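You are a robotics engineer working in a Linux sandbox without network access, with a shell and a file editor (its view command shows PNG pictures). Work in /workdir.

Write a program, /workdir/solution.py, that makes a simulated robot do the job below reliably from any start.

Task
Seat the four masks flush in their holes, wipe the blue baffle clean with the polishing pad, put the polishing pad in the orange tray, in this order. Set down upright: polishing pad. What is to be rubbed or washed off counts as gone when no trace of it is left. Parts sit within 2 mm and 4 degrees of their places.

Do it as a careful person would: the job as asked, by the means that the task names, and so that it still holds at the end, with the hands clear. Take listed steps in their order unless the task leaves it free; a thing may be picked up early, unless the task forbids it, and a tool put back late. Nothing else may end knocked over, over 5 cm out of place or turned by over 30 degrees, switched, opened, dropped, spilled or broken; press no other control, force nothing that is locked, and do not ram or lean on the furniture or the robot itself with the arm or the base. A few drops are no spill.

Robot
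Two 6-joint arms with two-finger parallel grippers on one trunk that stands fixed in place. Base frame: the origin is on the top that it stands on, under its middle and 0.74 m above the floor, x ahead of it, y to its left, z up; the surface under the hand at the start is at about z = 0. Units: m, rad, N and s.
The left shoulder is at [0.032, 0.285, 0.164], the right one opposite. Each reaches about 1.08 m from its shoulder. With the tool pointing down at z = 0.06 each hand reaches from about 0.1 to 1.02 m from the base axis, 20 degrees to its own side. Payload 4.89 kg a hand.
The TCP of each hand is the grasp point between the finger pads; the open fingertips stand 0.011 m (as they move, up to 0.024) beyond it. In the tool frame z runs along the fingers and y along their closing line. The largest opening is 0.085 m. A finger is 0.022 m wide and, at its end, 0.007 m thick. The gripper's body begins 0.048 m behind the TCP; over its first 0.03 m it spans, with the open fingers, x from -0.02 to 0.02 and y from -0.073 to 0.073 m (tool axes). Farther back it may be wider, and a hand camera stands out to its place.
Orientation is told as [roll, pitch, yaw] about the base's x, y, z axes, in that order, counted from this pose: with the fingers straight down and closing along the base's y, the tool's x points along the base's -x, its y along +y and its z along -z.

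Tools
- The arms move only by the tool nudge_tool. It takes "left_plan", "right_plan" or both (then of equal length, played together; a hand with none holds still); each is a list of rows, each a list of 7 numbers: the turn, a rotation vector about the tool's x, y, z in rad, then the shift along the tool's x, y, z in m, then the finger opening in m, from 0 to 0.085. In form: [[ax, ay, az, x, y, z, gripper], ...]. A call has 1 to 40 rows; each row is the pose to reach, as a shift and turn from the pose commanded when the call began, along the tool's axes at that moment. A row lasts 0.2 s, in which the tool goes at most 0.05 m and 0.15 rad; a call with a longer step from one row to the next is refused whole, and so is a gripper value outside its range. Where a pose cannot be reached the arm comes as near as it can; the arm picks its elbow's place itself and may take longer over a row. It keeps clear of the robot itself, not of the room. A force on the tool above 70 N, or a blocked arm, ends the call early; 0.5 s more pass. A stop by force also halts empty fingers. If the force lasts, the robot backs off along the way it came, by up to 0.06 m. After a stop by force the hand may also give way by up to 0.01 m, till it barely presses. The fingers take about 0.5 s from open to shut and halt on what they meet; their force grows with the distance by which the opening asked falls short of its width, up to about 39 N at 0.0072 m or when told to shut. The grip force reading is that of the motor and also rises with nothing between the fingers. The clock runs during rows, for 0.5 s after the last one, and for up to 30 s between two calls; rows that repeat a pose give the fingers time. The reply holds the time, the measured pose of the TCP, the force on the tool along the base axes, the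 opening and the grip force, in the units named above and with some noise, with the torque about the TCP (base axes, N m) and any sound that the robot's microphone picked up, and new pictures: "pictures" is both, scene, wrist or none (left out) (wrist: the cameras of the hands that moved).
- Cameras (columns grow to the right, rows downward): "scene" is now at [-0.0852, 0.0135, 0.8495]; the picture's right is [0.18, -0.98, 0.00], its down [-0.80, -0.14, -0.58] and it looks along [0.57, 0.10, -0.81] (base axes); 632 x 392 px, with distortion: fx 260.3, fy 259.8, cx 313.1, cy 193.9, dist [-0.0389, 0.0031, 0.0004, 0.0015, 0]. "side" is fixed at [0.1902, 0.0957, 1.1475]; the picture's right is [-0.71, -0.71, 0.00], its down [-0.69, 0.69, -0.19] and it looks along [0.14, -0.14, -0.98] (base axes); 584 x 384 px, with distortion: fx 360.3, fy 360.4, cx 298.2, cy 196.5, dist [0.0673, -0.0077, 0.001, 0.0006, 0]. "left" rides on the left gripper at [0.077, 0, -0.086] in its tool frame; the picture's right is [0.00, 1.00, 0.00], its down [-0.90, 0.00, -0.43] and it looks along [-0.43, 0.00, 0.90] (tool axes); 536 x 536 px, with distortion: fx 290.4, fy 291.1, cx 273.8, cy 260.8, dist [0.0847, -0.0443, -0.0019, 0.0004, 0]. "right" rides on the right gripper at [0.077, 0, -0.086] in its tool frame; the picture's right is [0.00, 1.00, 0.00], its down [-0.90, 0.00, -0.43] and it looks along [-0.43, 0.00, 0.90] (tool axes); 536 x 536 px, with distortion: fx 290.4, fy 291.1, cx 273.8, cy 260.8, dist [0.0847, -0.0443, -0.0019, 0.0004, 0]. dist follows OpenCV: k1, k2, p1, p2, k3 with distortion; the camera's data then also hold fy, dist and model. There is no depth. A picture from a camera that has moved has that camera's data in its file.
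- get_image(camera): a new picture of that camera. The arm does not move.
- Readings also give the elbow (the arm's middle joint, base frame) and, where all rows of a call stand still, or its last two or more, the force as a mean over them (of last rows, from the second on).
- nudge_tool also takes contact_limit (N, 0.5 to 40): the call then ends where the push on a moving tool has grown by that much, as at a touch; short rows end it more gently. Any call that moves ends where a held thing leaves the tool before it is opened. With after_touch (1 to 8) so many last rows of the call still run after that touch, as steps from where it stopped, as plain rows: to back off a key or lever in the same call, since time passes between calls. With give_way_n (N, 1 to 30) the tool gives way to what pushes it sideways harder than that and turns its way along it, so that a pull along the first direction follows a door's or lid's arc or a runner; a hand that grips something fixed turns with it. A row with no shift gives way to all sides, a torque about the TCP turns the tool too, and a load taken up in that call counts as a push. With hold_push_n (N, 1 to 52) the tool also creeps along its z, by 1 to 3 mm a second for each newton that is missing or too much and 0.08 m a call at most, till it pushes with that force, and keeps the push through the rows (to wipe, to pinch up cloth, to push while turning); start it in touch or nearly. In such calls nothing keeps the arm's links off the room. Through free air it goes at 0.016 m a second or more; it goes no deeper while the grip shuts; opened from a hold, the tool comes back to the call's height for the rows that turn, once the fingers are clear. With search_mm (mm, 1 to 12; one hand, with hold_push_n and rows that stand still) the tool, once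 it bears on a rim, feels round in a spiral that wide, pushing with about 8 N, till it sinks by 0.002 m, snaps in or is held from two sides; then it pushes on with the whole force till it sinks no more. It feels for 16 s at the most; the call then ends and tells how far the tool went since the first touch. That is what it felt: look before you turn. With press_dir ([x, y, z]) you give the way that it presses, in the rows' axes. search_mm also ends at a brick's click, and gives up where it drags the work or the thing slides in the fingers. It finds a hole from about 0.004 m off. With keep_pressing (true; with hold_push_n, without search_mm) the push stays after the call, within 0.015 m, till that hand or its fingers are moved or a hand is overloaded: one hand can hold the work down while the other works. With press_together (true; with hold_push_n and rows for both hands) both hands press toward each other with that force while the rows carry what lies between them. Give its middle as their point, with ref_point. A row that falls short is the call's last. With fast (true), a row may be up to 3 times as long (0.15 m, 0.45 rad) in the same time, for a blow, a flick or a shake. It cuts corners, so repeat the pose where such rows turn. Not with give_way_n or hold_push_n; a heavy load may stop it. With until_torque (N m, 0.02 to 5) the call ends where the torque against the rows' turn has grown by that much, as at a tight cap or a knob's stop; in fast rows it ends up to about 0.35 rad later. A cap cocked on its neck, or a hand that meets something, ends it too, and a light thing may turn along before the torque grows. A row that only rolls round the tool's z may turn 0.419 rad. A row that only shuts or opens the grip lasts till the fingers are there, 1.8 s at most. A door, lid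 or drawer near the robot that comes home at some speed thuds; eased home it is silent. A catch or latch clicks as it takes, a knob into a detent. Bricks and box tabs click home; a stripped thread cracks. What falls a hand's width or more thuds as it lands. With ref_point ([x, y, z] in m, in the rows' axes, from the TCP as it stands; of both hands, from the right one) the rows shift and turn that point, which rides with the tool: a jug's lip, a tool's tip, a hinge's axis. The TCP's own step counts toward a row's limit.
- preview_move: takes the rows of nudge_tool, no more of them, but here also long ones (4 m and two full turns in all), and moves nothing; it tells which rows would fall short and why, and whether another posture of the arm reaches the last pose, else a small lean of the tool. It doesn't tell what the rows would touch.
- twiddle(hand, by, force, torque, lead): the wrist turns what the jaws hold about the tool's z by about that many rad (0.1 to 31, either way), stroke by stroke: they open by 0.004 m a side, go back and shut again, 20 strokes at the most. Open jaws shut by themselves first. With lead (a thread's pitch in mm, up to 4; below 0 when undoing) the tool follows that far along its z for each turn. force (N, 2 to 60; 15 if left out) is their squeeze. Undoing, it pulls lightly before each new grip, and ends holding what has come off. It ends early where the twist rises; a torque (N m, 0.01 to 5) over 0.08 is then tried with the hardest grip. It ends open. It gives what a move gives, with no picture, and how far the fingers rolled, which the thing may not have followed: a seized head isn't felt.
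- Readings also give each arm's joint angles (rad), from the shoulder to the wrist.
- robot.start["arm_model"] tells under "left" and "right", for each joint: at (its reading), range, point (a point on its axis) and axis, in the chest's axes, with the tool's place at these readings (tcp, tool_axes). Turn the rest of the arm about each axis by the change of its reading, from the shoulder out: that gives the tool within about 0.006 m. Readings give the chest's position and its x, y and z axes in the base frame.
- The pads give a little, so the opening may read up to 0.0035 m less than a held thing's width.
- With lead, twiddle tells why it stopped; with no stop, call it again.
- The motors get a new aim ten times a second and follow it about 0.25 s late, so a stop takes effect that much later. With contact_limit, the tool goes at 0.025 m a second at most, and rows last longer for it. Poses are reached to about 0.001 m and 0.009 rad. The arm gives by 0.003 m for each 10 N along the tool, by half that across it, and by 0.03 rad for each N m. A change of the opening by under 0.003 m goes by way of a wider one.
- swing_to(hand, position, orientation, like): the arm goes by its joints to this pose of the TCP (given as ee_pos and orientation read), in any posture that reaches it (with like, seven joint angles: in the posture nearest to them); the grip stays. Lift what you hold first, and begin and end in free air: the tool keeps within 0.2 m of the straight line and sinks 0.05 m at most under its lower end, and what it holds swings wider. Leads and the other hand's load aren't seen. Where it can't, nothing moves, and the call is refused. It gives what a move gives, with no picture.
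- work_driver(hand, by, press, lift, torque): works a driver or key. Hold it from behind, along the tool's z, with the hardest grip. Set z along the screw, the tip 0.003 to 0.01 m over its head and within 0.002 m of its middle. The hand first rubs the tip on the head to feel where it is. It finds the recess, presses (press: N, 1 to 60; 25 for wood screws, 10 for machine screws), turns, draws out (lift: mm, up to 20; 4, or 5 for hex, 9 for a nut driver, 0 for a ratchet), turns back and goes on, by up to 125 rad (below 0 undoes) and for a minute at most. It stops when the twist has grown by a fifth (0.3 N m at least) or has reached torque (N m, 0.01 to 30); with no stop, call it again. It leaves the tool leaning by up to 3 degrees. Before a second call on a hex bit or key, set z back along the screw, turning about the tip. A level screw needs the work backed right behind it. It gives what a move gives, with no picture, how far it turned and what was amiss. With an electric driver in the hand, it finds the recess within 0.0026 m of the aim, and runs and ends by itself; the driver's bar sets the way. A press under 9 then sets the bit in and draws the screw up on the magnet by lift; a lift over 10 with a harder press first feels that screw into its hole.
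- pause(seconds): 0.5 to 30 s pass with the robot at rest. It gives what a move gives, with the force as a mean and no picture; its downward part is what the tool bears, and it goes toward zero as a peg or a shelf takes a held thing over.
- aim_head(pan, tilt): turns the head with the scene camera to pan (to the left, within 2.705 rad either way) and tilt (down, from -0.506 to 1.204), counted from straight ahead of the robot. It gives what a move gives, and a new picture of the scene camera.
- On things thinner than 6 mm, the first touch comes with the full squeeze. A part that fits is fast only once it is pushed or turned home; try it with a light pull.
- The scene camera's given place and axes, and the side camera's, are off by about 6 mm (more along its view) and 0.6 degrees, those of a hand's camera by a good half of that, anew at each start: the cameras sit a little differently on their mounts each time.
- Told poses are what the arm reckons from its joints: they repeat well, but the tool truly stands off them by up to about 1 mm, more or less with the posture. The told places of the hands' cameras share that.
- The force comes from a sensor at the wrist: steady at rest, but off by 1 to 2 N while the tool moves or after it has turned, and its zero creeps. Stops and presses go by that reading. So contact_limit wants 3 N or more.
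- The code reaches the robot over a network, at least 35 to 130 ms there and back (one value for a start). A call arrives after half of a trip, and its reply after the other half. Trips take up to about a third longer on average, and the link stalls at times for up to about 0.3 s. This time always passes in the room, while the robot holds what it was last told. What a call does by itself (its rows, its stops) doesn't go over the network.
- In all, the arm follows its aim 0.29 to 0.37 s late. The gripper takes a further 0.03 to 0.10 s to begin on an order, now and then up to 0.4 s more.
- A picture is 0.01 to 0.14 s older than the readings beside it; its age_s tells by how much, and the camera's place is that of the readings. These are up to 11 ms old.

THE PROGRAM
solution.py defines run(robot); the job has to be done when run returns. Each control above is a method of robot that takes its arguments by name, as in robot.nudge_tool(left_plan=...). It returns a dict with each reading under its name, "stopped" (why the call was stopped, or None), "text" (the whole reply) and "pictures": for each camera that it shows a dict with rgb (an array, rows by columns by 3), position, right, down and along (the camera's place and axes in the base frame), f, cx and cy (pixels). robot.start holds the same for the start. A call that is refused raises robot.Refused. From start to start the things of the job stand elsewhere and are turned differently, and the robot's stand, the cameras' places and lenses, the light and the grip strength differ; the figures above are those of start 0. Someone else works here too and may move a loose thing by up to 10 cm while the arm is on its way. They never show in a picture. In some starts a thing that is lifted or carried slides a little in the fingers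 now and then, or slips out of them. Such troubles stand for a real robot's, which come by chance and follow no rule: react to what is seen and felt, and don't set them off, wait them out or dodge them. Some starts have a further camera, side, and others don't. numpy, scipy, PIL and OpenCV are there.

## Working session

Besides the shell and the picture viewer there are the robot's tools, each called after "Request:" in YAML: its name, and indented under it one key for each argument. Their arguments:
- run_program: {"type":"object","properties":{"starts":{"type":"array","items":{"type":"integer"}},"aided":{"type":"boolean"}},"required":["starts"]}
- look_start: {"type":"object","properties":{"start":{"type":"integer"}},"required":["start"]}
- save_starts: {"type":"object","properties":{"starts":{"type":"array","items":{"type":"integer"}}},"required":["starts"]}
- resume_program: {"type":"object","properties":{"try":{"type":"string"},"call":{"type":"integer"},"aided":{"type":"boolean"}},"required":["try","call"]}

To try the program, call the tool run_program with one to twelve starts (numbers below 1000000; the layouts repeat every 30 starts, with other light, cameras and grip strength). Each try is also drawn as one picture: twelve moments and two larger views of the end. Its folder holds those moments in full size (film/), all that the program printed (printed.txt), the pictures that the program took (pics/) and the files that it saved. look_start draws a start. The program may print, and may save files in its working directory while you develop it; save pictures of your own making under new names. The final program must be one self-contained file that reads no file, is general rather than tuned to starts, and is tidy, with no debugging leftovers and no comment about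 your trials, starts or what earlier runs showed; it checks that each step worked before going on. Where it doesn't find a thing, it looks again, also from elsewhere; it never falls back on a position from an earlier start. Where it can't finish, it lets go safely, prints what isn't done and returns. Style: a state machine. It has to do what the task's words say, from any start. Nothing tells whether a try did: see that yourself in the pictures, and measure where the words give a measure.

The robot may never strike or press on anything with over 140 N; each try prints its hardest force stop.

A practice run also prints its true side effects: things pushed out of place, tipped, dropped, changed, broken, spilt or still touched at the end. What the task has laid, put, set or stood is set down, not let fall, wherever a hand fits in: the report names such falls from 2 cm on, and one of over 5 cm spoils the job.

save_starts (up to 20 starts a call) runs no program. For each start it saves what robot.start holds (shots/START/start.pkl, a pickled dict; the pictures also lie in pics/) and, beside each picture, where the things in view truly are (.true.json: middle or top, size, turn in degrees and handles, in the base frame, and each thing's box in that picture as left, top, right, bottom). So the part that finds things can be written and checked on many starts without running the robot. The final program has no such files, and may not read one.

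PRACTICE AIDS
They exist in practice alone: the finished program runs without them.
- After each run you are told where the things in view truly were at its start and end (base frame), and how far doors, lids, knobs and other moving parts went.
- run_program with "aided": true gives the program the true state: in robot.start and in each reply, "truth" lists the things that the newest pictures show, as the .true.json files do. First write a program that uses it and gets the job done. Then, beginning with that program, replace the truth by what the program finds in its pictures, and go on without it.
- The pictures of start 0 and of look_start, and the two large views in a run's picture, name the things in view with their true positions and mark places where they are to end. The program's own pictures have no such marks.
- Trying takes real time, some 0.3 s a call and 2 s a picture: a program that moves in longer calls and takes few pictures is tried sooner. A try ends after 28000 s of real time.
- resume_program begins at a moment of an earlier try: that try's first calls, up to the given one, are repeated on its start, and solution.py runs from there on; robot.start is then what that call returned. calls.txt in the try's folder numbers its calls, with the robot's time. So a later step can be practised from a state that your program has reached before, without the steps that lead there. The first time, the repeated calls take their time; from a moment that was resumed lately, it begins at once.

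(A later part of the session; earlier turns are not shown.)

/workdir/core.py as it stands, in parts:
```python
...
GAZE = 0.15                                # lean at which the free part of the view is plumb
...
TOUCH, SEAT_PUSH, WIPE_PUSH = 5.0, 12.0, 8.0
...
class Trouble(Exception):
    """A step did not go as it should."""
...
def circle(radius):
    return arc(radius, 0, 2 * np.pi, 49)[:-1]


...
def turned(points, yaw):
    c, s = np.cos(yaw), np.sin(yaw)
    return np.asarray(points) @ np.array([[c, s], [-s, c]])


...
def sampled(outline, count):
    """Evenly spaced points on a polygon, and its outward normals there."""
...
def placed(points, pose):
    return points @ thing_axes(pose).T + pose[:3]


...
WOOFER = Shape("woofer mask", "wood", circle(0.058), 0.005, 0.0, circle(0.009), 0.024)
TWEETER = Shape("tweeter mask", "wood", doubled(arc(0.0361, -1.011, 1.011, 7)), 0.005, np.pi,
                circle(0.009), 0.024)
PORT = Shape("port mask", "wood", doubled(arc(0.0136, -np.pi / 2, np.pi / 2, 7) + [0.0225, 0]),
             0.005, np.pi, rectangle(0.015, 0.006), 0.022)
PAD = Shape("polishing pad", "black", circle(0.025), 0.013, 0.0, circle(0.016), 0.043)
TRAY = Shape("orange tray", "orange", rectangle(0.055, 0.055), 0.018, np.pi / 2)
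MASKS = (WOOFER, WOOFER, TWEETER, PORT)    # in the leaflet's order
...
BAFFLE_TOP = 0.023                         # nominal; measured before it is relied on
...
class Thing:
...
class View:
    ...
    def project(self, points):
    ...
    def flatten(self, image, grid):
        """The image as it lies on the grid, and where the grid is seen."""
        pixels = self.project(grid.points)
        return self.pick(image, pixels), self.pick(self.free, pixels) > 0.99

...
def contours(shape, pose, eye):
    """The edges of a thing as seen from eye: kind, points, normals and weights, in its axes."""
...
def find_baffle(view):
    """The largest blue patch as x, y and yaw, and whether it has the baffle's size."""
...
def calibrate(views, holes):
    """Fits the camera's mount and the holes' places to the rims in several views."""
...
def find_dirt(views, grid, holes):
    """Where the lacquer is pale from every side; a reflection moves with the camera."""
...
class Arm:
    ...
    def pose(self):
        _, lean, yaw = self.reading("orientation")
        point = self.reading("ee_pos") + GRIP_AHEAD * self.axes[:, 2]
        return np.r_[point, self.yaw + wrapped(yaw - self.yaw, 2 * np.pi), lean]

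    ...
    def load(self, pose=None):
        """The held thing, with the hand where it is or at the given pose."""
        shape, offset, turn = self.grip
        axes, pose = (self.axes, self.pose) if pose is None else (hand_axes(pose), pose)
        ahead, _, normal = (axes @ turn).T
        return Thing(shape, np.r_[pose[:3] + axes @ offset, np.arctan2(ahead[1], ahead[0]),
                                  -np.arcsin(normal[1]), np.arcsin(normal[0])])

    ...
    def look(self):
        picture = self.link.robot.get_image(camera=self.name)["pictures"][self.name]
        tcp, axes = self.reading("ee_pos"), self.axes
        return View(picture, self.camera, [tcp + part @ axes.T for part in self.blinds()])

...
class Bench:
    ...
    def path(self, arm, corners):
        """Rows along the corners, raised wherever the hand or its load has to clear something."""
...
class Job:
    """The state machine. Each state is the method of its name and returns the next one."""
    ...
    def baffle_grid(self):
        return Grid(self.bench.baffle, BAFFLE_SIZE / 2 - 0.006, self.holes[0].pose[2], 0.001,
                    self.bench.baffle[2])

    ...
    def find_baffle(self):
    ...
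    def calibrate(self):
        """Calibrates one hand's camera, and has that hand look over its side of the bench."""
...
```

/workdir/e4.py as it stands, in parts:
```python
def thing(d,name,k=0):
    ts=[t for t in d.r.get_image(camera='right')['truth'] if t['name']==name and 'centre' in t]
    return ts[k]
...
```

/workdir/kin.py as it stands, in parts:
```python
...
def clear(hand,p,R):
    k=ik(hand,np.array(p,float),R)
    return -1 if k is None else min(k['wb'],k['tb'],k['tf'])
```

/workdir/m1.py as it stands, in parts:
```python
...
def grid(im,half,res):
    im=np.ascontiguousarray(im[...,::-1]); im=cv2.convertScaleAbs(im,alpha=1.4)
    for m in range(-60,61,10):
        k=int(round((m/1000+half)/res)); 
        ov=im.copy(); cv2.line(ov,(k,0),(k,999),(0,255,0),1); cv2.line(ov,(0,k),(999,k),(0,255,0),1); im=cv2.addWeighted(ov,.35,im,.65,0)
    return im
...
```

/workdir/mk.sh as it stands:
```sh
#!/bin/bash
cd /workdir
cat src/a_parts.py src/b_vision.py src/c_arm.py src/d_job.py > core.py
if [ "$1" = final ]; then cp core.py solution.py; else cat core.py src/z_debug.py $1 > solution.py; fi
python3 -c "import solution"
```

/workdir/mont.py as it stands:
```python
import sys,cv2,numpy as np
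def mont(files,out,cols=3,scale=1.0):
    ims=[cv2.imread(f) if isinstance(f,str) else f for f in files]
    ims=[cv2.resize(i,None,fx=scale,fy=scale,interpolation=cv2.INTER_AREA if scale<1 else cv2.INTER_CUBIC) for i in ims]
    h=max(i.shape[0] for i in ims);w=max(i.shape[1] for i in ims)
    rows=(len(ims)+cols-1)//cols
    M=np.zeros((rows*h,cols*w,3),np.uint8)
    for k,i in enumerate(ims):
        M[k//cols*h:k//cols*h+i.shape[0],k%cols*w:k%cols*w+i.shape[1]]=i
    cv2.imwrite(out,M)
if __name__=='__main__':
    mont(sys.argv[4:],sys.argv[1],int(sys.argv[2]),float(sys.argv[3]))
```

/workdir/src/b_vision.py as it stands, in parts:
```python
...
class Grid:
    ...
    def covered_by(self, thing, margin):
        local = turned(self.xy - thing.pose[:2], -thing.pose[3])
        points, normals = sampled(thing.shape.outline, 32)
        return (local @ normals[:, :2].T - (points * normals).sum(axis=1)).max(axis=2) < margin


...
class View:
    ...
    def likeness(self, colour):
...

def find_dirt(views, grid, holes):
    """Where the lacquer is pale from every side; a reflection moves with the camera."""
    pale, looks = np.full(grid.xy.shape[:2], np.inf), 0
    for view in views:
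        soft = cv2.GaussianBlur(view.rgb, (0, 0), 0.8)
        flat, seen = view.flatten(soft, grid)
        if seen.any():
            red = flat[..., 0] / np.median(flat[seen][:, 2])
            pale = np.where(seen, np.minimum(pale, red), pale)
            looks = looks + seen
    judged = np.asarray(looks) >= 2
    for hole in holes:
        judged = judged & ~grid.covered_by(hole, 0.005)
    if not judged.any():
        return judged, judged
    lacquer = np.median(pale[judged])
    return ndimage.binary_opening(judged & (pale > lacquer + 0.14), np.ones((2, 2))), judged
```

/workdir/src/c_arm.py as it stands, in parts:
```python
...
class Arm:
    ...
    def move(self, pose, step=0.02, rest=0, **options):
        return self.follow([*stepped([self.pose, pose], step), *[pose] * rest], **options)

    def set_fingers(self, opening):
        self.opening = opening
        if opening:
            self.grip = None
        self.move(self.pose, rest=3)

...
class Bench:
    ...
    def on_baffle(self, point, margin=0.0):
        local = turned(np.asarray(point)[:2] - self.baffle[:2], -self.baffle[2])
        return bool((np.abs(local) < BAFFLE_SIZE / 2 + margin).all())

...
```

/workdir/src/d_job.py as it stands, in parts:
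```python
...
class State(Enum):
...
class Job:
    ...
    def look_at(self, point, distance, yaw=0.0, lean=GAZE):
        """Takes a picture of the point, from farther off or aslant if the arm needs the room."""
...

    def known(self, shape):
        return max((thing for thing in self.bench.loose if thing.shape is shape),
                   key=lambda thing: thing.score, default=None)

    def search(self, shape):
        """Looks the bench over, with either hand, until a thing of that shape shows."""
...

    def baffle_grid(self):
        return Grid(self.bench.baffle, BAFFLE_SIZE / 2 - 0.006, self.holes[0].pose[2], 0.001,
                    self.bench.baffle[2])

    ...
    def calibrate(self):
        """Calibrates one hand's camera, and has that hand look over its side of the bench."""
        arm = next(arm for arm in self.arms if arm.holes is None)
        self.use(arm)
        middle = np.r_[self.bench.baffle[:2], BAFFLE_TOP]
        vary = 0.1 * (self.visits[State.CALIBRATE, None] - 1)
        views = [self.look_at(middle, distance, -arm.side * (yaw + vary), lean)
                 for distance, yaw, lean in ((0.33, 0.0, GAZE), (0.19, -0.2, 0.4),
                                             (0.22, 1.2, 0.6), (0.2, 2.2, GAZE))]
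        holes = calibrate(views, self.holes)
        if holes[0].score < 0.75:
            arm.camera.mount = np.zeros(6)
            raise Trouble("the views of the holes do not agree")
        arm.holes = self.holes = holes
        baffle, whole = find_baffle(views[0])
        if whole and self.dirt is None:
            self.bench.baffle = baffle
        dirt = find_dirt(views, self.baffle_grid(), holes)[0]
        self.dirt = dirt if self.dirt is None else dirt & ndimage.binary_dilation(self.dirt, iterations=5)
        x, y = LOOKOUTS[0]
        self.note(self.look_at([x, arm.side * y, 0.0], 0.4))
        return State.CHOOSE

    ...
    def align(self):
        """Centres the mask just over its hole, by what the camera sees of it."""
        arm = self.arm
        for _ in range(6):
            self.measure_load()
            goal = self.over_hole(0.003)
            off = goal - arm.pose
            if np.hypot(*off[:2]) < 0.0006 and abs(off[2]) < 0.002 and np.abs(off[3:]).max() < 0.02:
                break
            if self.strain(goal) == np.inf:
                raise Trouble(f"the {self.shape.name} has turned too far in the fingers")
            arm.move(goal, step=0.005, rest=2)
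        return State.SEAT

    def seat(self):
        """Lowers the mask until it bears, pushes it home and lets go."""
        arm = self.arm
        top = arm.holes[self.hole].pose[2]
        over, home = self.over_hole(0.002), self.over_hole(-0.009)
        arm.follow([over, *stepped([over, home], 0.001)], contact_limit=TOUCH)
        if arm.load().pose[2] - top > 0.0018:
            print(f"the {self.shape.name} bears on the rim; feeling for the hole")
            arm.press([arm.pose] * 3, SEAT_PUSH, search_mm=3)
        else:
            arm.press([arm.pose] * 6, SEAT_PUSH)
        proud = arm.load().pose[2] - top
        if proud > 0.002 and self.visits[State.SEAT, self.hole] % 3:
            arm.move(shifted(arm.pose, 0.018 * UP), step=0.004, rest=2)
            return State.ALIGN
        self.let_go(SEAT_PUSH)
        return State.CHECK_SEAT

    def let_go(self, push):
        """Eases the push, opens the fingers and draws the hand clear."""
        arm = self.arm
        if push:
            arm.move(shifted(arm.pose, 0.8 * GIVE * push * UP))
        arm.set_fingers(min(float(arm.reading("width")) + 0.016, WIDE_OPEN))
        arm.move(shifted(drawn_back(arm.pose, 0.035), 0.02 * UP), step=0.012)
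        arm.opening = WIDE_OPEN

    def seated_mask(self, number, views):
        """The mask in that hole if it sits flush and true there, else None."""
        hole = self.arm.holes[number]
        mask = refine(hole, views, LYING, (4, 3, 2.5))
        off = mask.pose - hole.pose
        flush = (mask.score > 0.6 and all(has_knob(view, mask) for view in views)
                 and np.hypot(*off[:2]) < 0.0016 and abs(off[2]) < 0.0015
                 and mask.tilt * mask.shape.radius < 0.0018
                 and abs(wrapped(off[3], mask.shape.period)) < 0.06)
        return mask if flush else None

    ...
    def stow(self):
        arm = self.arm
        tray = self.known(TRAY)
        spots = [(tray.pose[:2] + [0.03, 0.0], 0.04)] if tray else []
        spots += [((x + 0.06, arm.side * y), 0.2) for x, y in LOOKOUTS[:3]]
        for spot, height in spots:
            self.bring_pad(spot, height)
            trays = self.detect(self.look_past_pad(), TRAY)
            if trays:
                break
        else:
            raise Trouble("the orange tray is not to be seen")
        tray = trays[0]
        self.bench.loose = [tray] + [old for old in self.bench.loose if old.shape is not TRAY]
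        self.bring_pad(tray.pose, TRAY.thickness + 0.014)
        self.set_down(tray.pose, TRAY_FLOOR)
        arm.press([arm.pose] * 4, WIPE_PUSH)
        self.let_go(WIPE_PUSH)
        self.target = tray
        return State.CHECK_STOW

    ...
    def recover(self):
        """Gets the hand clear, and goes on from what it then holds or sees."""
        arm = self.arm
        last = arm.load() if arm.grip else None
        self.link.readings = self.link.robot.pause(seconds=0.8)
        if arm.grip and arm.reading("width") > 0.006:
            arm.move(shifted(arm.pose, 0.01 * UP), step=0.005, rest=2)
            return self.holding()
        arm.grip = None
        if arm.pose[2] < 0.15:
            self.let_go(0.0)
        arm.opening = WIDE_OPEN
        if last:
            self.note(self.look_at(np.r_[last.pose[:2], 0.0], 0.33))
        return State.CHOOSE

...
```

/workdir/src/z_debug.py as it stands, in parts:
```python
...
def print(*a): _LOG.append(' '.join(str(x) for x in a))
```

```bash
cd /workdir; cut -c1-260 runs/007_start0/log.txt | head -120; ls runs/007_start0/pics | head -50
```

```text
[0s cpu0 c0 v0] READY right
[6s cpu0 c4 v0] FIND_BAFFLE right
[10s cpu1 c6 v1] CALIBRATE right
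   mount [-3.2 -1.5 -5.7  0.2  1.6  4. ] woofe [330.  -48.1  23.1] [-3.1  0.   0. ] s0.99 | woofe [330.7 161.7  23.1] [-0.9  0.   0. ] s0.99 | tweet [330.4  56.8  23.1] [-0.1  0.   0. ] s0.99 | port  [ 329.7 -140.    23.1] [-0.5  0.   0. ] s0.99
   dirt 6413 judged 45125 [ 0.2091 -0.1521] [0.4041 0.1399]
   note tweet [ 240.1 -255.1    5.2] [34.3  0.2 -1. ] s1.94 | port  [ 241.5 -384.2    6. ] [155.    0.9  -2.1] s1.77 | polis [ 356.7 -254.    12.2] [ 8.5  2.2 -5.1] s1.57 | orang [ 362.6 -370.6   18. ] [0. 0. 0.] s0.96
[29s cpu5 c17 v6] CHOOSE right
[29s cpu5 c17 v6] CALIBRATE right
   mount [-0.4 -2.4 -2.5 -3.2 -3.1 11.9] woofe [327.7 -47.3  21.9] [-4.9  0.   0. ] s1.00 | woofe [331.8 162.5  21.9] [-3.1  0.   0. ] s1.00 | tweet [329.7  57.6  21.9] [-1.1  0.   0. ] s1.00 | port  [ 326.  -139.2   21.9] [-0.9  0.   0. ] s1.00
   dirt 6310 judged 42839 [ 0.2091 -0.1611] [0.3891 0.1419]
   note woofe [248.7 391.2   5.1] [0.6 1.  0.6] s1.95 | woofe [498.9 345.4   4.2] [ 0.1  0.2 -0.3] s1.91
[54s cpu8 c29 v11] CHOOSE left
[54s cpu8 c29 v11] LOCATE left
   note woofe [247.4 390.8   5.7] [-0.6  0.1  0.6] s1.98 | woofe [497.1 344.7   4.8] [0.8 0.  0.1] s1.92
[59s cpu11 c31 v12] APPROACH left
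   note woofe [246.6 390.1   5.1] [ 0.2 -0.6 -0.8] s1.98
   grasp [0.2464 0.3903 0.0222] [-30.  15.] room [0.053 0.   ]  TRUE [0.248, 0.39, 0.014] yaw -35.0 tilt 0
[63s cpu12 c34 v13] GRIP left
   nudge {'contact_limit': 8.0} F [0.  0.3 0.5] w 0.0377 [ 0.2465  0.3901  0.0225 -0.523   0.26  ]  
[72s cpu12 c38 v13] CARRY left
   held woofe [247.2 389.2  18.7] [-0.3  0.4  0.3] s1.00 d [-0.  -0.9  0.6] [-0.6  0.9  1. ]  TRUE [0.248, 0.39, 0.028] yaw -35.0 tilt 0
   note 
[82s cpu14 c40 v14] ALIGN left
   held woofe [327.6 -47.3  40.1] [-0.6  0.2 -0.3] s1.00 d [-0.2 -0.1  0.1] [-0.2 -0.   0.2]  TRUE [0.329, -0.047, 0.049] yaw -35.0 tilt 0
   held woofe [327.3 -47.7  30.3] [-0.5 -0.3  0.1] s1.00 d [ 0.1 -0.   0.2] [ 0.1 -0.  -0. ]  TRUE [0.329, -0.047, 0.039] yaw -35.0 tilt 1
[83s cpu14 c43 v16] SEAT left
   nudge {'contact_limit': 5.0} F [ 0.9 -1.  -0.7] w 0.0181 woofe [328.  -48.   25.2] [-0.5  0.   0.2] s1.00 stopped in row 8 (left hand): the force on the tool changed  
the woofer mask bears on the rim; feeling for the hole
   nudge {'hold_push_n': 12.0, 'search_mm': 3} F [0.6 0.1 0.1] w 0.0176 woofe [329.5 -48.6  21.2] [2.  0.9 0.2] s1.00 stopped in row 3 (left hand): it sank and bears again, or is held from two sides; the commanded pose is now the measured one 
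[98s cpu14 c48 v16] CHECK_SEAT left
   CHECK woofe [329.9 -47.8  21.9] [-4.6  0.2  0.2] s1.00 d [ 2.2 -0.5 -0. ]  TRUE [0.33, -0.049, 0.031] yaw -36.0 tilt 0
the woofer mask does not sit flush; taking it up again
   note woofe [329.9 -47.9  21.7] [-0.7  0.  -0.5] s1.92
[102s cpu16 c52 v18] CHOOSE left
[102s cpu16 c52 v18] LOCATE left
   note woofe [498.1 349.4   5.2] [ 0.5  0.3 -0.4] s1.97
[108s cpu18 c54 v19] APPROACH left
   note woofe [499.1 348.9   4.8] [ 0.4  0.7 -0.4] s1.97
   grasp [0.499  0.3487 0.0218] [60. 15.] room [0.112 0.003]  TRUE [0.499, 0.349, 0.014] yaw 15.0 tilt 0
[115s cpu20 c57 v20] GRIP left
   nudge {'contact_limit': 8.0} F [ 0.1 -0.2  0.2] w 0.0379 [0.4988 0.3495 0.022  1.049  0.26  ]  
grip: the fingers did not shut on the woofer mask
[122s cpu20 c60 v20] RECOVER left
[127s cpu20 c63 v20] CHOOSE left
[127s cpu20 c63 v20] LOCATE left
   note woofe [411.7 353.1   5.4] [-0.3 -0.1 -0.2] s1.96
[131s cpu22 c65 v21] APPROACH left
   note woofe [410.6 351.    5.4] [ 0.2 -0.4 -0.8] s1.97
   grasp [0.4104 0.3511 0.0226] [-15.  15.] room [0.097 0.   ]  TRUE [0.412, 0.351, 0.014] yaw 14.0 tilt 0
[136s cpu24 c68 v22] GRIP left
   nudge {'contact_limit': 8.0} F [-0.8 -0.2 -0.1] w 0.0379 [ 0.4106  0.3511  0.023  -0.257   0.26  ]  
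[145s cpu24 c72 v22] CARRY left
   held woofe [412.1 350.7  19.9] [0.1 0.  0.3] s1.00 d [ 0.2 -0.4  0.3] [-0.2  0.4  1.1]  TRUE [0.413, 0.351, 0.029] yaw 14.0 tilt 0
   note 
[156s cpu26 c75 v23] ALIGN left
   held woofe [327.4 -48.6  50.4] [0.8 0.2 0.2] s1.00 d [-0.5 -0.2  2.1] [0.8 0.3 0.2]  TRUE [0.328, -0.048, 0.059] yaw 14.0 tilt 0
   nudge {} F [-0.1 -1.1  3.5] w 0.0181 woofe [328.2 -49.1  50.7] [0.8 0.1 0.1] s1.00 stopped in row 4 (left hand): the force on the tool passed its limit at 80 N (the readings are from after the stop); the commanded pose is now the measured one 
align: the left arm was stopped in row 4 (left hand): the force on the tool passed its limit at 80 N (the readings are from after the stop); the commanded pose is now the measured one
[157s cpu26 c77 v24] RECOVER left
[160s cpu26 c79 v24] CARRY left
   held woofe [327.2 -48.4  60.1] [0.4 0.  1.2] s1.00 d [-0.1  0.5 -0.2] [-0.3 -0.1  1. ]  TRUE [0.328, -0.048, 0.069] yaw 14.0 tilt 1
   note 
[163s cpu27 c81 v25] ALIGN left
   held woofe [327.8 -47.7  50.6] [0.2 0.3 0.1] s1.00 d [-0.1 -0.6 -0. ] [-0.3  0.3  0. ]  TRUE [0.329, -0.047, 0.059] yaw 14.0 tilt 0
   nudge {} F [ 0.5 -0.9  3.5] w 0.0181 woofe [328.6 -48.4  50.3] [0.2 0.1 0. ] s1.00 stopped in row 5 (left hand): the force on the tool passed its limit at 80 N (the readings are from after the stop); the commanded pose is now the measured one 
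align: the left arm was stopped in row 5 (left hand): the force on the tool passed its limit at 80 N (the readings are from after the stop); the commanded pose is now the measured one
[165s cpu27 c83 v26] RECOVER left
[168s cpu27 c85 v26] CARRY left
   held woofe [328.2 -47.5  59.7] [0.8 0.3 1.1] s0.98 d [0.2 0.4 0.1] [0.6 0.1 0.9]  TRUE [0.329, -0.047, 0.069] yaw 14.0 tilt 1
   note 
[171s cpu29 c87 v27] ALIGN left
   held woofe [327.1 -47.3  50.4] [0.8 0.2 0.1] s1.00 d [-0.4  0.1 -0.1] [0.  0.1 0.1]  TRUE [0.328, -0.047, 0.059] yaw 14.0 tilt 0
   nudge {} F [ 0.8 -0.4  3.8] w 0.0181 woofe [327.6 -47.6  50.2] [0.8 0.  0. ] s1.00 stopped in row 5 (left hand): the force on the tool passed its limit at 78 N (the readings are from after the stop); the commanded pose is now the measured one 
align: the left arm was stopped in row 5 (left hand): the force on the tool passed its limit at 78 N (the readings are from after the stop); the commanded pose is now the measured one
[173s cpu29 c89 v28] RECOVER left
[176s cpu29 c91 v28] CARRY left
   held woofe [327.2 -47.4  60. ] [0.9 0.1 1.1] s1.00 d [-0.1  0.2  0.2] [0.  0.1 1. ]  TRUE [0.328, -0.047, 0.069] yaw 14.0 tilt 1
   note 
[179s cpu31 c93 v29] ALIGN left
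   held woofe [327.4 -47.5  50.5] [0.9 0.1 0.2] s1.00 d [0.3 0.  0.1] [ 0.1  0.1 -0.1]  TRUE [0.328, -0.047, 0.059] yaw 14.0 tilt 0
   nudge {} F [ 0.2 -0.6  3.9] w 0.0181 woofe [328.4 -47.9  50.3] [ 0.9 -0.1 -0.2] s1.00 stopped in row 5 (left hand): the force on the tool passed its limit at 81 N (the readings are from after the stop); the commanded pose is now the measured one 
align: the left arm was stopped in row 5 (left hand): the force on the tool passed its limit at 81 N (the readings are from after the stop); the commanded pose is now the measured one
[180s cpu31 c95 v30] RECOVER left
[183s cpu31 c97 v30] CARRY left
   held woofe [327.8 -47.3  60.2] [0.2 0.1 1. ] s1.00 d [ 0.  -0.5  0.2] [-0.7  0.1  1.1]  TRUE [0.329, -0.047, 0.069] yaw 14.0 tilt 1
   note 
   nudge {} F [ 0.7 -0.3  1. ] w 0.0181 woofe [328.  -48.3  50.7] [0.1 0.1 0.5] s1.00 stopped in row 4 (left hand): the force on the tool passed its limit at 70 N (the readings are from after the stop); the commanded pose is now the measured one 
carry: the left arm was stopped in row 4 (left hand): the force on the tool passed its limit at 70 N (the readings are from after the stop); the commanded pose is now the measured one
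[186s cpu32 c99 v31] RECOVER left
[189s cpu32 c101 v31] CARRY left
   held woofe [327.2 -47.8  60.6] [-0.4  0.4  0.7] s1.00 d [-0.1  0.2 -0.1] [-0.6  0.3  0.2]  TRUE [0.328, -0.048, 0.069] yaw 14.0 tilt 1
   note 
[192s cpu34 c103 v32] ALIGN left
   held woofe [327.4 -47.5  50.5] [-0.3  0.2  0. ] s1.00 d [-0.2  0.   0.2] [0.1 0.2 0. ]  TRUE [0.328, -0.047, 0.059] yaw 14.0 tilt 0
   nudge {} F [ 0.1 -0.7  3.5] w 0.0181 woofe [328.  -48.1  50.3] [-0.3  0.  -0. ] s1.00 stopped in row 5 (left hand): the force on the tool passed its limit at 80 N (the readings are from after the stop); the commanded pose is now the measured one 
align: the left arm was stopped in row 5 (left hand): the force on the tool passed its limit at 80 N (the readings are from after the stop); the commanded pose is now the measured one
[194s cpu34 c105 v33] RECOVER left
[196s cpu34 c107 v33] CARRY left
   held woofe [327.4 -47.5  60.1] [-0.9  0.5  0.9] s0.98 d [-0.3  0.1  0.2] [-0.5  0.   1. ]  TRUE [0.328, -0.047, 0.069] yaw 14.0 tilt 1
   note 
[200s cpu35 c109 v34] ALIGN left
   held woofe [327.5 -47.8  50.5] [-1.4  0.2  0.1] s1.00 d [-0.  -0.2 -0.1] [-0.7  0.1 -0.2]  TRUE [0.328, -0.047, 0.059] yaw 14.0 tilt 0
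   nudge {} F [ 0.2 -1.4  3.5] w 0.0181 woofe [328.1 -48.5  50.4] [-1.5 -0.2 -0.4] s1.00 stopped in row 6 (left hand): the force on the tool passed its limit at 80 N (the readings are from after the stop); the commanded pose is now the measured one 
align: the left arm was stopped in row 6 (left hand): the force on the tool passed its limit at 80 N (the readings are from after the stop); the commanded pose is now the measured one
[201s cpu35 c111 v35] RECOVER left
[204s cpu35 c113 v35] CARRY left
   held woofe [327.7 -48.   60.3] [-1.4  0.2  1.1] s0.98 d [-0.1  0.1  0.5] [0.  0.3 1.4]  TRUE [0.329, -0.048, 0.069] yaw 14.0 tilt 1
   note 
   nudge {} F [ 0.2 -0.1 -0.1] w 0.0181 woofe [327.7 -47.6  50.7] [-1.5  0.2  0.1] s1.00 stopped in row 4 (left hand): the force on the tool passed its limit at 70 N (the readings are from after the stop); the commanded pose is now the measured one 
carry: the left arm was stopped in row 4 (left hand): the force on the tool passed its limit at 70 N (the readings are from after the stop); the commanded pose is now the measured one
[207s cpu37 c115 v36] RECOVER left
[210s cpu37 c117 v36] CARRY left
   held woofe [328.1 -47.6  60.5] [-1.9  0.3  0.4] s0.97 d [ 0.3  0.  -0.4] [-0.4  0.1  0.3]  TRUE [0.329, -0.047, 0.069] yaw 14.0 tilt 0
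   note 
[213s cpu39 c119 v37] ALIGN left
   held woofe [328.  -47.6  50.5] [-2.6  0.1 -0. ] s1.00 d [0.1 0.1 0.1] [-0.8  0.2 -0.2]  TRUE [0.329, -0.047, 0.059] yaw 14.0 tilt 0
   nudge {} F [-0.3 -0.6  3.9] w 0.0181 woofe [328.5 -48.1  50.3] [-2.6  0.  -0.3] s1.00 stopped in row 6 (left hand): the force on the tool passed its limit at 77 N (the readings are from after the stop); the commanded pose is now the measured one 
align: the left arm was stopped in row 6 (left hand): the force on the tool passed its limit at 77 N (the readings are from after the stop); the commanded pose is now the measured one
[215s cpu39 c121 v38] RECOVER left
[218s cpu39 c123 v38] GIVE_UP left
000_left.json
000_left.png
000_right.json
000_right.png
000_scene.json
000_scene.png
000_side.json
000_side.png
007_right.json
007_right.png
010_right.json
010_right.png
012_right.json
012_right.png
015_right.json
015_right.png
017_right.json
017_right.png
021_right.json
021_right.png
025_left.json
025_left.png
028_left.json
028_left.png
030_left.json
030_left.png
033_left.json
033_left.png
037_left.json
037_left.png
039_left.json
039_left.png
043_left.json
043_left.png
050_left.json
050_left.png
053_left.json
053_left.png
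055_left.json
055_left.png
064_left.json
064_left.png
066_left.json
066_left.png
069_left.json
069_left.png
073_left.json
073_left.png
083_left.json
083_left.png
```

View /workdir/runs/007_start0/film.png

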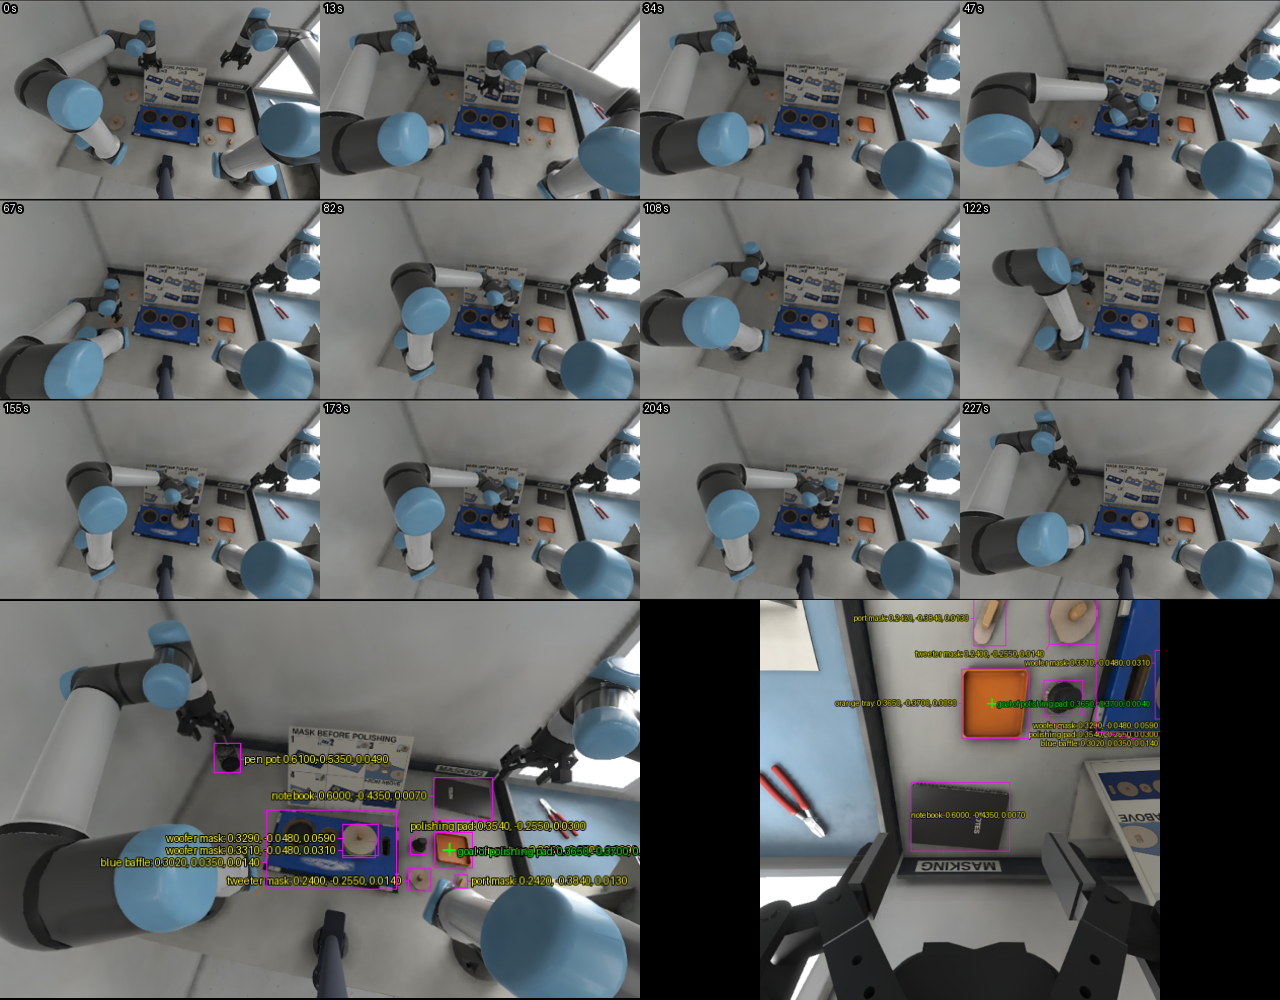

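```bash
cd /workdir && cat runs/007_start0/pics/025_left.json; head -30 runs/007_start0/calls.txt | cut -c1-150; cat > rl.py <<'E'
from core import *
import pickle,json,glob,os,time,sys
from mont import mont
np.set_printoptions(precision=4,suppress=True,linewidth=220)
SH={s.name:s for s in (WOOFER,TWEETER,PORT,PAD,TRAY)}
class R:
    start=pickle.load(open('/workdir/shots/0/start.pkl','rb'))
    def get_image(s,camera): return {'pictures':{camera:s.cur}}
def fmt(t): return f"{t.shape.name[:5]} {(t.pose[:3]*1000).round(1)} {np.degrees(t.pose[3:]).round(1)} s{t.score:.2f}"
class Run:
    def __init__(s,d):
        if not os.path.isdir(d): d=glob.glob('/workdir/runs/'+d)[0]
        s.d=d; s.meta=pickle.load(open(d+'/meta.pkl','rb')); s.job=Job(R())
        s.files=[f for f in sorted(glob.glob(d+'/pics/*.png'),key=lambda f:int(os.path.basename(f).split('_')[0])) if not os.path.basename(f).startswith('000')]
        s.files=s.files[-len(s.meta):]
    def idx(s,state,arm=None): return [i for i,m in enumerate(s.meta) if m['state']==state and arm in (None,m['arm'])]
    def view(s,i):
        m=s.meta[i]; job=s.job; p=json.load(open(s.files[i][:-3]+'json')); p['rgb']=cv2.imread(s.files[i])[...,::-1]
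        arm=job.arm=[a for a in job.arms if a.name==m['arm']][0]
        arm.camera.mount=m['mount'].copy(); arm.camera.white=m['white']; job.link.readings=m['readings']; job.link.robot.cur=p
        arm.yaw=m['readings'][arm.name+'_orientation'][2]
        arm.grip=(SH[m['grip'][0]],)+m['grip'][1:] if m['grip'] else None
        arm.holes=job.holes=[Thing(sh,h) for sh,h in zip(MASKS,m['holes'])] or None
        job.bench.baffle=m['baffle']; job.hole=m['hole']; job.filled={k:job.holes[k] for k in m['filled']}
        v=arm.look(); v.raw=p['rgb']; return v
    def truth(s,i): return [t for t in s.meta[i]['truth'] or [] if 'centre' in t]
def img(v): return np.ascontiguousarray(cv2.convertScaleAbs(v.rgb[...,::-1],alpha=200))
def draw(im,v,t,col=(0,255,0),k=1):
    for kind,p,n,w in (contours(t.shape,t.pose,v.origin) if t.shape.knob is not None else [(0,sampled(t.shape.outline,60)[0],0,0)]):
        for q in v.project(placed(p,t.pose)):
            if np.abs(q).max()<2000: cv2.circle(im,(int(round((q[0]+.5)*k-.5)),int(round((q[1]+.5)*k-.5))),0 if k<2 else 1,col,-1)
    return im
E
cat > t2.py <<'E'
from rl import *
r=Run('007_start0')
for name in ('right','left'):
    I=r.idx('calibrate',name)[:4]
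    for extra in ([],r.idx('check_seat',name)):
        V=[r.view(i) for i in (extra+I)]; H=r.job.holes
        H2=calibrate(V,H); print(name,extra,(V[0].camera.mount*1000).round(1),[fmt(h) for h in H2])
mont([img(r.view(i)) for i in r.idx('calibrate','left')[:4]+r.idx('check_seat')],'v/a.png',3,1)
E
python3 t2.py
```

```text
{"position": [0.303, 0.0359, 0.3517], "right": [0.1019, 0.9948, 0.0009], "down": [0.9505, -0.0976, 0.295], "along": [0.2936, -0.0292, -0.9555], "f": 290.4, "cx": 273.8, "cy": 260.8, "fy": 291.1, "dist": [0.0847, -0.0443, -0.0019, 0.0004, 0], "model": "radial", "age_s": 0.035}1 0.9 s nudge_tool
2 2.5 s nudge_tool
3 4.0 s nudge_tool
4 6.1 s nudge_tool
5 10.1 s nudge_tool
6 10.2 s get_image
7 13.2 s nudge_tool
8 13.3 s get_image
9 15.6 s nudge_tool
10 15.6 s get_image
11 19.3 s nudge_tool
12 19.4 s get_image
13 22.6 s nudge_tool
14 22.7 s get_image
15 27.8 s nudge_tool
16 29.2 s nudge_tool
17 29.3 s get_image
18 34.3 s nudge_tool
19 38.2 s nudge_tool
20 38.3 s get_image
21 40.6 s nudge_tool
22 40.6 s get_image
23 44.3 s nudge_tool
24 44.3 s get_image
25 47.4 s nudge_tool
26 47.5 s get_image
27 52.3 s nudge_tool
28 53.9 s nudge_tool
29 54.0 s get_image
30 58.8 s nudge_tool
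right [] [-3.2 -1.5 -5.7  0.2  1.6  4. ] ['woofe [330.  -48.1  23.1] [-3.1  0.   0. ] s0.99', 'woofe [330.7 161.7  23.1] [-0.9  0.   0. ] s0.99', 'tweet [330.4  56.8  23.1] [-0.1  0.   0. ] s0.99', 'port  [ 329.7 -140.    23.1] [-0.5  0.   0. ] s0.99']
right [] [-3.2 -1.5 -5.7  0.2  1.6  4. ] ['woofe [330.  -48.1  23.1] [-3.1  0.   0. ] s0.99', 'woofe [330.7 161.7  23.1] [-0.9  0.   0. ] s0.99', 'tweet [330.4  56.8  23.1] [-0.1  0.   0. ] s0.99', 'port  [ 329.7 -140.    23.1] [-0.5  0.   0. ] s0.99']
left [] [-0.4 -2.4 -2.5 -3.2 -3.1 11.9] ['woofe [327.7 -47.3  21.9] [-4.9  0.   0. ] s1.00', 'woofe [331.8 162.5  21.9] [-3.1  0.   0. ] s1.00', 'tweet [329.7  57.6  21.9] [-1.1  0.   0. ] s1.00', 'port  [ 326.  -139.2   21.9] [-0.9  0.   0. ] s1.00']
left [16, 17] [-0.3 -2.5 -3.5 -4.5  1.6 -6.6] ['woofe [329.4 -47.   22.3] [-3.9  0.   0. ] s0.98', 'woofe [329.5 163.4  22.3] [-1.8  0.   0. ] s0.98', 'tweet [329.4  58.2  22.3] [-0.  0.  0.] s0.98', 'port  [ 329.3 -139.1   22.3] [0. 0. 0.] s0.98']
```

View /workdir/v/a.png

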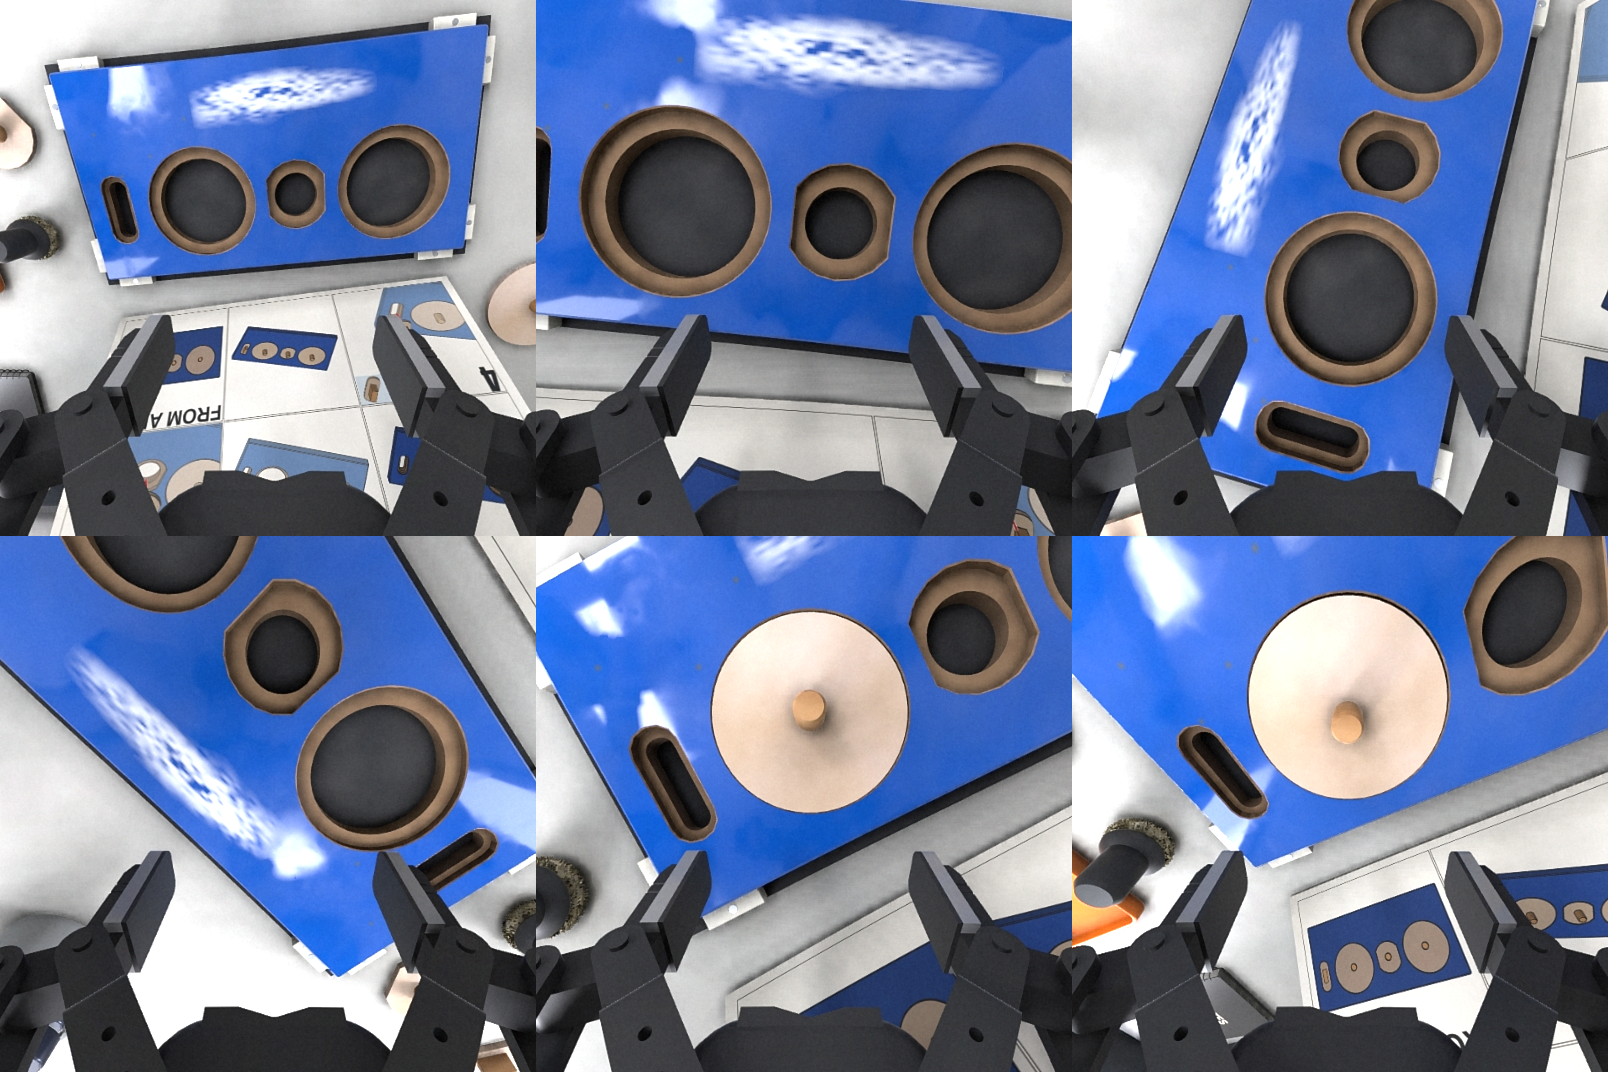

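```bash
cd /workdir && cat > t2.py <<'E'
from rl import *
r=Run('007_start0')
ims=[]
for name in ('right','left'):
    I=r.idx('check_seat',name)+r.idx('calibrate',name)[:4]
    V=[r.view(i) for i in I]; H=calibrate(V,r.job.holes); r.job.holes=H
    b,w=find_baffle(V[-4]); print(b,w); r.job.bench.baffle=b
    g=r.job.baffle_grid()
    for v in V[-4:]:
        f,s=v.flatten(v.rgb,g); ims.append(cv2.convertScaleAbs(f[...,::-1]*s[...,None],alpha=200))
    d,j=find_dirt(V[-4:],g,H); ims.append(np.dstack([j*80,d*255,d*255]).astype(np.uint8))
mont(ims,'v/a.png',4,1)
E
python3 t2.py
```

```text
[0.3026 0.0349 0.    ] True
[0.3026 0.0359 0.    ] True
```

View /workdir/v/a.png

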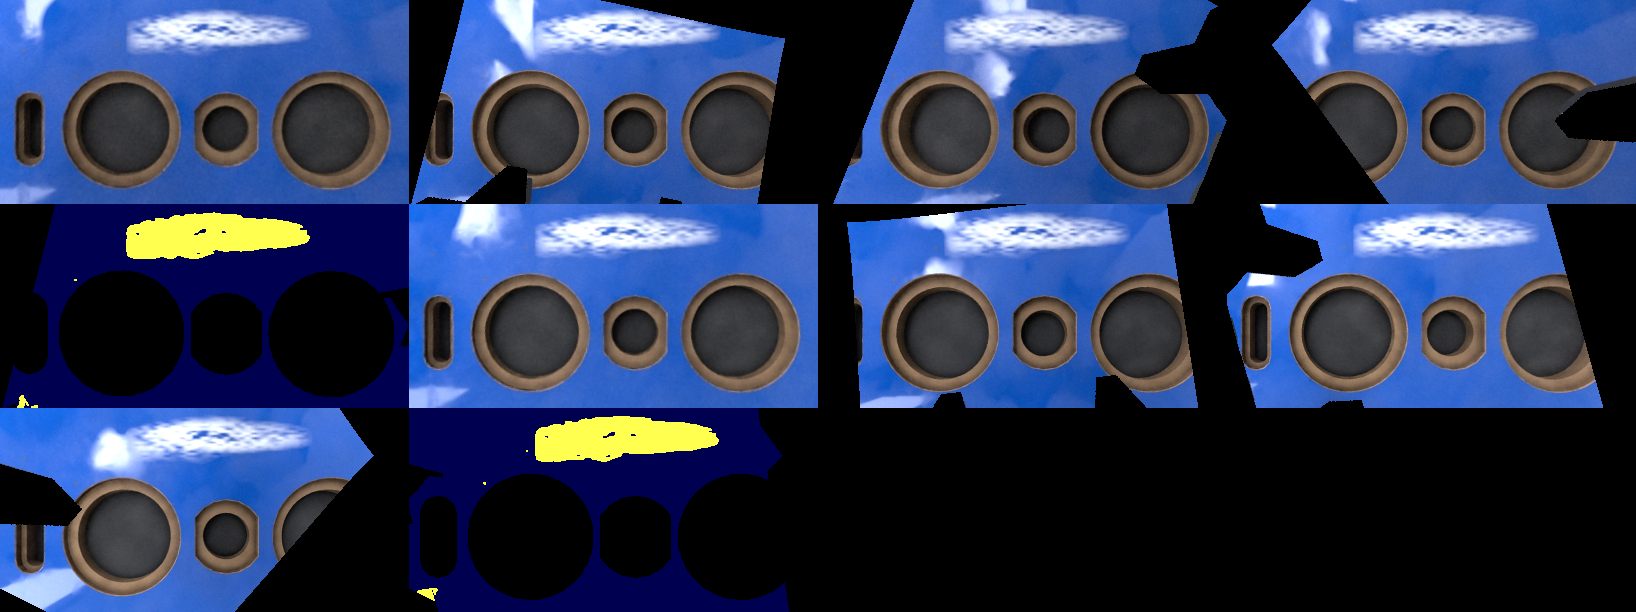

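```bash
cd /workdir && cat > ed.py <<'E'
def sub(path,*pairs):
    s=open(path).read()
    for a,b in zip(pairs[::2],pairs[1::2]):
        if isinstance(a,tuple):
            i=s.index(a[0]); j=s.index(a[1],i+1) if a[1] else len(s); s=s[:i]+b+s[j:]
        else:
            assert s.count(a)==1,(s.count(a),a); s=s.replace(a,b)
    open(path,'w').write(s)
E
python3 - <<'E'
from ed import sub
sub('src/b_vision.py',("def find_dirt(",None),'''def find_dirt(views, grid, holes):
    """Where the lacquer is pale from every side (a reflection moves), and where it was seen."""
    pale, looks = np.full(grid.xy.shape[:2], np.inf), np.zeros(grid.xy.shape[:2], int)
    for view in views:
        flat, seen = view.flatten(cv2.GaussianBlur(view.rgb, (0, 0), 0.8), grid)
        lacquer = seen & (view.flatten(view.likeness("blue"), grid)[0] > 0.5)
        if lacquer.any():
            red, _, blue = np.median(flat[lacquer], axis=0)
            pale = np.where(seen, np.minimum(pale, (flat[..., 0] - red) / blue), pale)
            looks += seen
    judged = looks >= 3
    for hole in holes:
        judged &= ~grid.covered_by(hole, 0.005)
    labels = ndimage.label(judged & (pale > 0.14))[0]
    return (labels > 0) & (np.bincount(labels.ravel())[labels] * grid.step ** 2 > 12e-6), judged


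''')
sub('src/d_job.py',
("        middle = np.r_[self.bench.baffle[:2], BAFFLE_TOP]\n        vary","        holes = calibrate("),'''        vary = 0.15 * (self.visits[State.CALIBRATE, None] - self.arms.index(arm) - 1)
        views = [self.look_at(self.on_baffle(0.0, arm.side * aside), distance,
                              -arm.side * (yaw + vary), lean)
                 for aside, distance, yaw, lean in (
                     (0.0, 0.33, 0.0, GAZE), (0.1, 0.2, -0.1, 0.4), (-0.1, 0.2, 0.2, 0.4),
                     (-0.06, 0.24, 1.2, 0.6), (0.06, 0.22, 2.2, GAZE))]
''',
'''    def known(self, shape):
        return max((thing for thing in self.bench.loose if thing.shape is shape),
                   key=lambda thing: thing.score, default=None)
''','''    def known(self, shape):
        """The loose thing of that shape to deal with first: one that lies on the baffle, if any."""
        return max((thing for thing in self.bench.loose if thing.shape is shape), default=None,
                   key=lambda thing: (self.bench.on_baffle(thing.pose, shape.radius), thing.score))
''',
'''    def baffle_grid(self):
''','''    def on_baffle(self, x, y):
        return np.r_[self.bench.baffle[:2] + turned([x, y], self.bench.baffle[2]), BAFFLE_TOP]

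    def baffle_grid(self):
''',
"            arm.move(goal, step=0.005, rest=2)\n","""            if arm.move(goal, step=0.005, rest=2, contact_limit=2 * TOUCH):
                raise Trouble(f"the {self.shape.name} met something over its hole")
""",
"        self.let_go(SEAT_PUSH)\n","        self.let_go()\n",
"        self.let_go(WIPE_PUSH)\n","        self.let_go()\n",
"            self.let_go(0.0)\n","            self.let_go()\n",
"        self.let_go(0.0)\n","        self.let_go()\n",
("    def let_go(self, push)","        arm.set_fingers(min"),'''    def let_go(self):
        """Opens the fingers and draws the hand clear."""
        arm = self.arm
''',
"np.hypot(*off[:2]) < 0.0016 and","np.hypot(*off[:2]) < 0.0025 and",
)
E
sed -i 's/self.on_baffle(/self.baffle_point(/; s/    def on_baffle(self, x, y)/    def baffle_point(self, x, y)/' src/d_job.py && ./mk.sh
```

```text
(no output)
```

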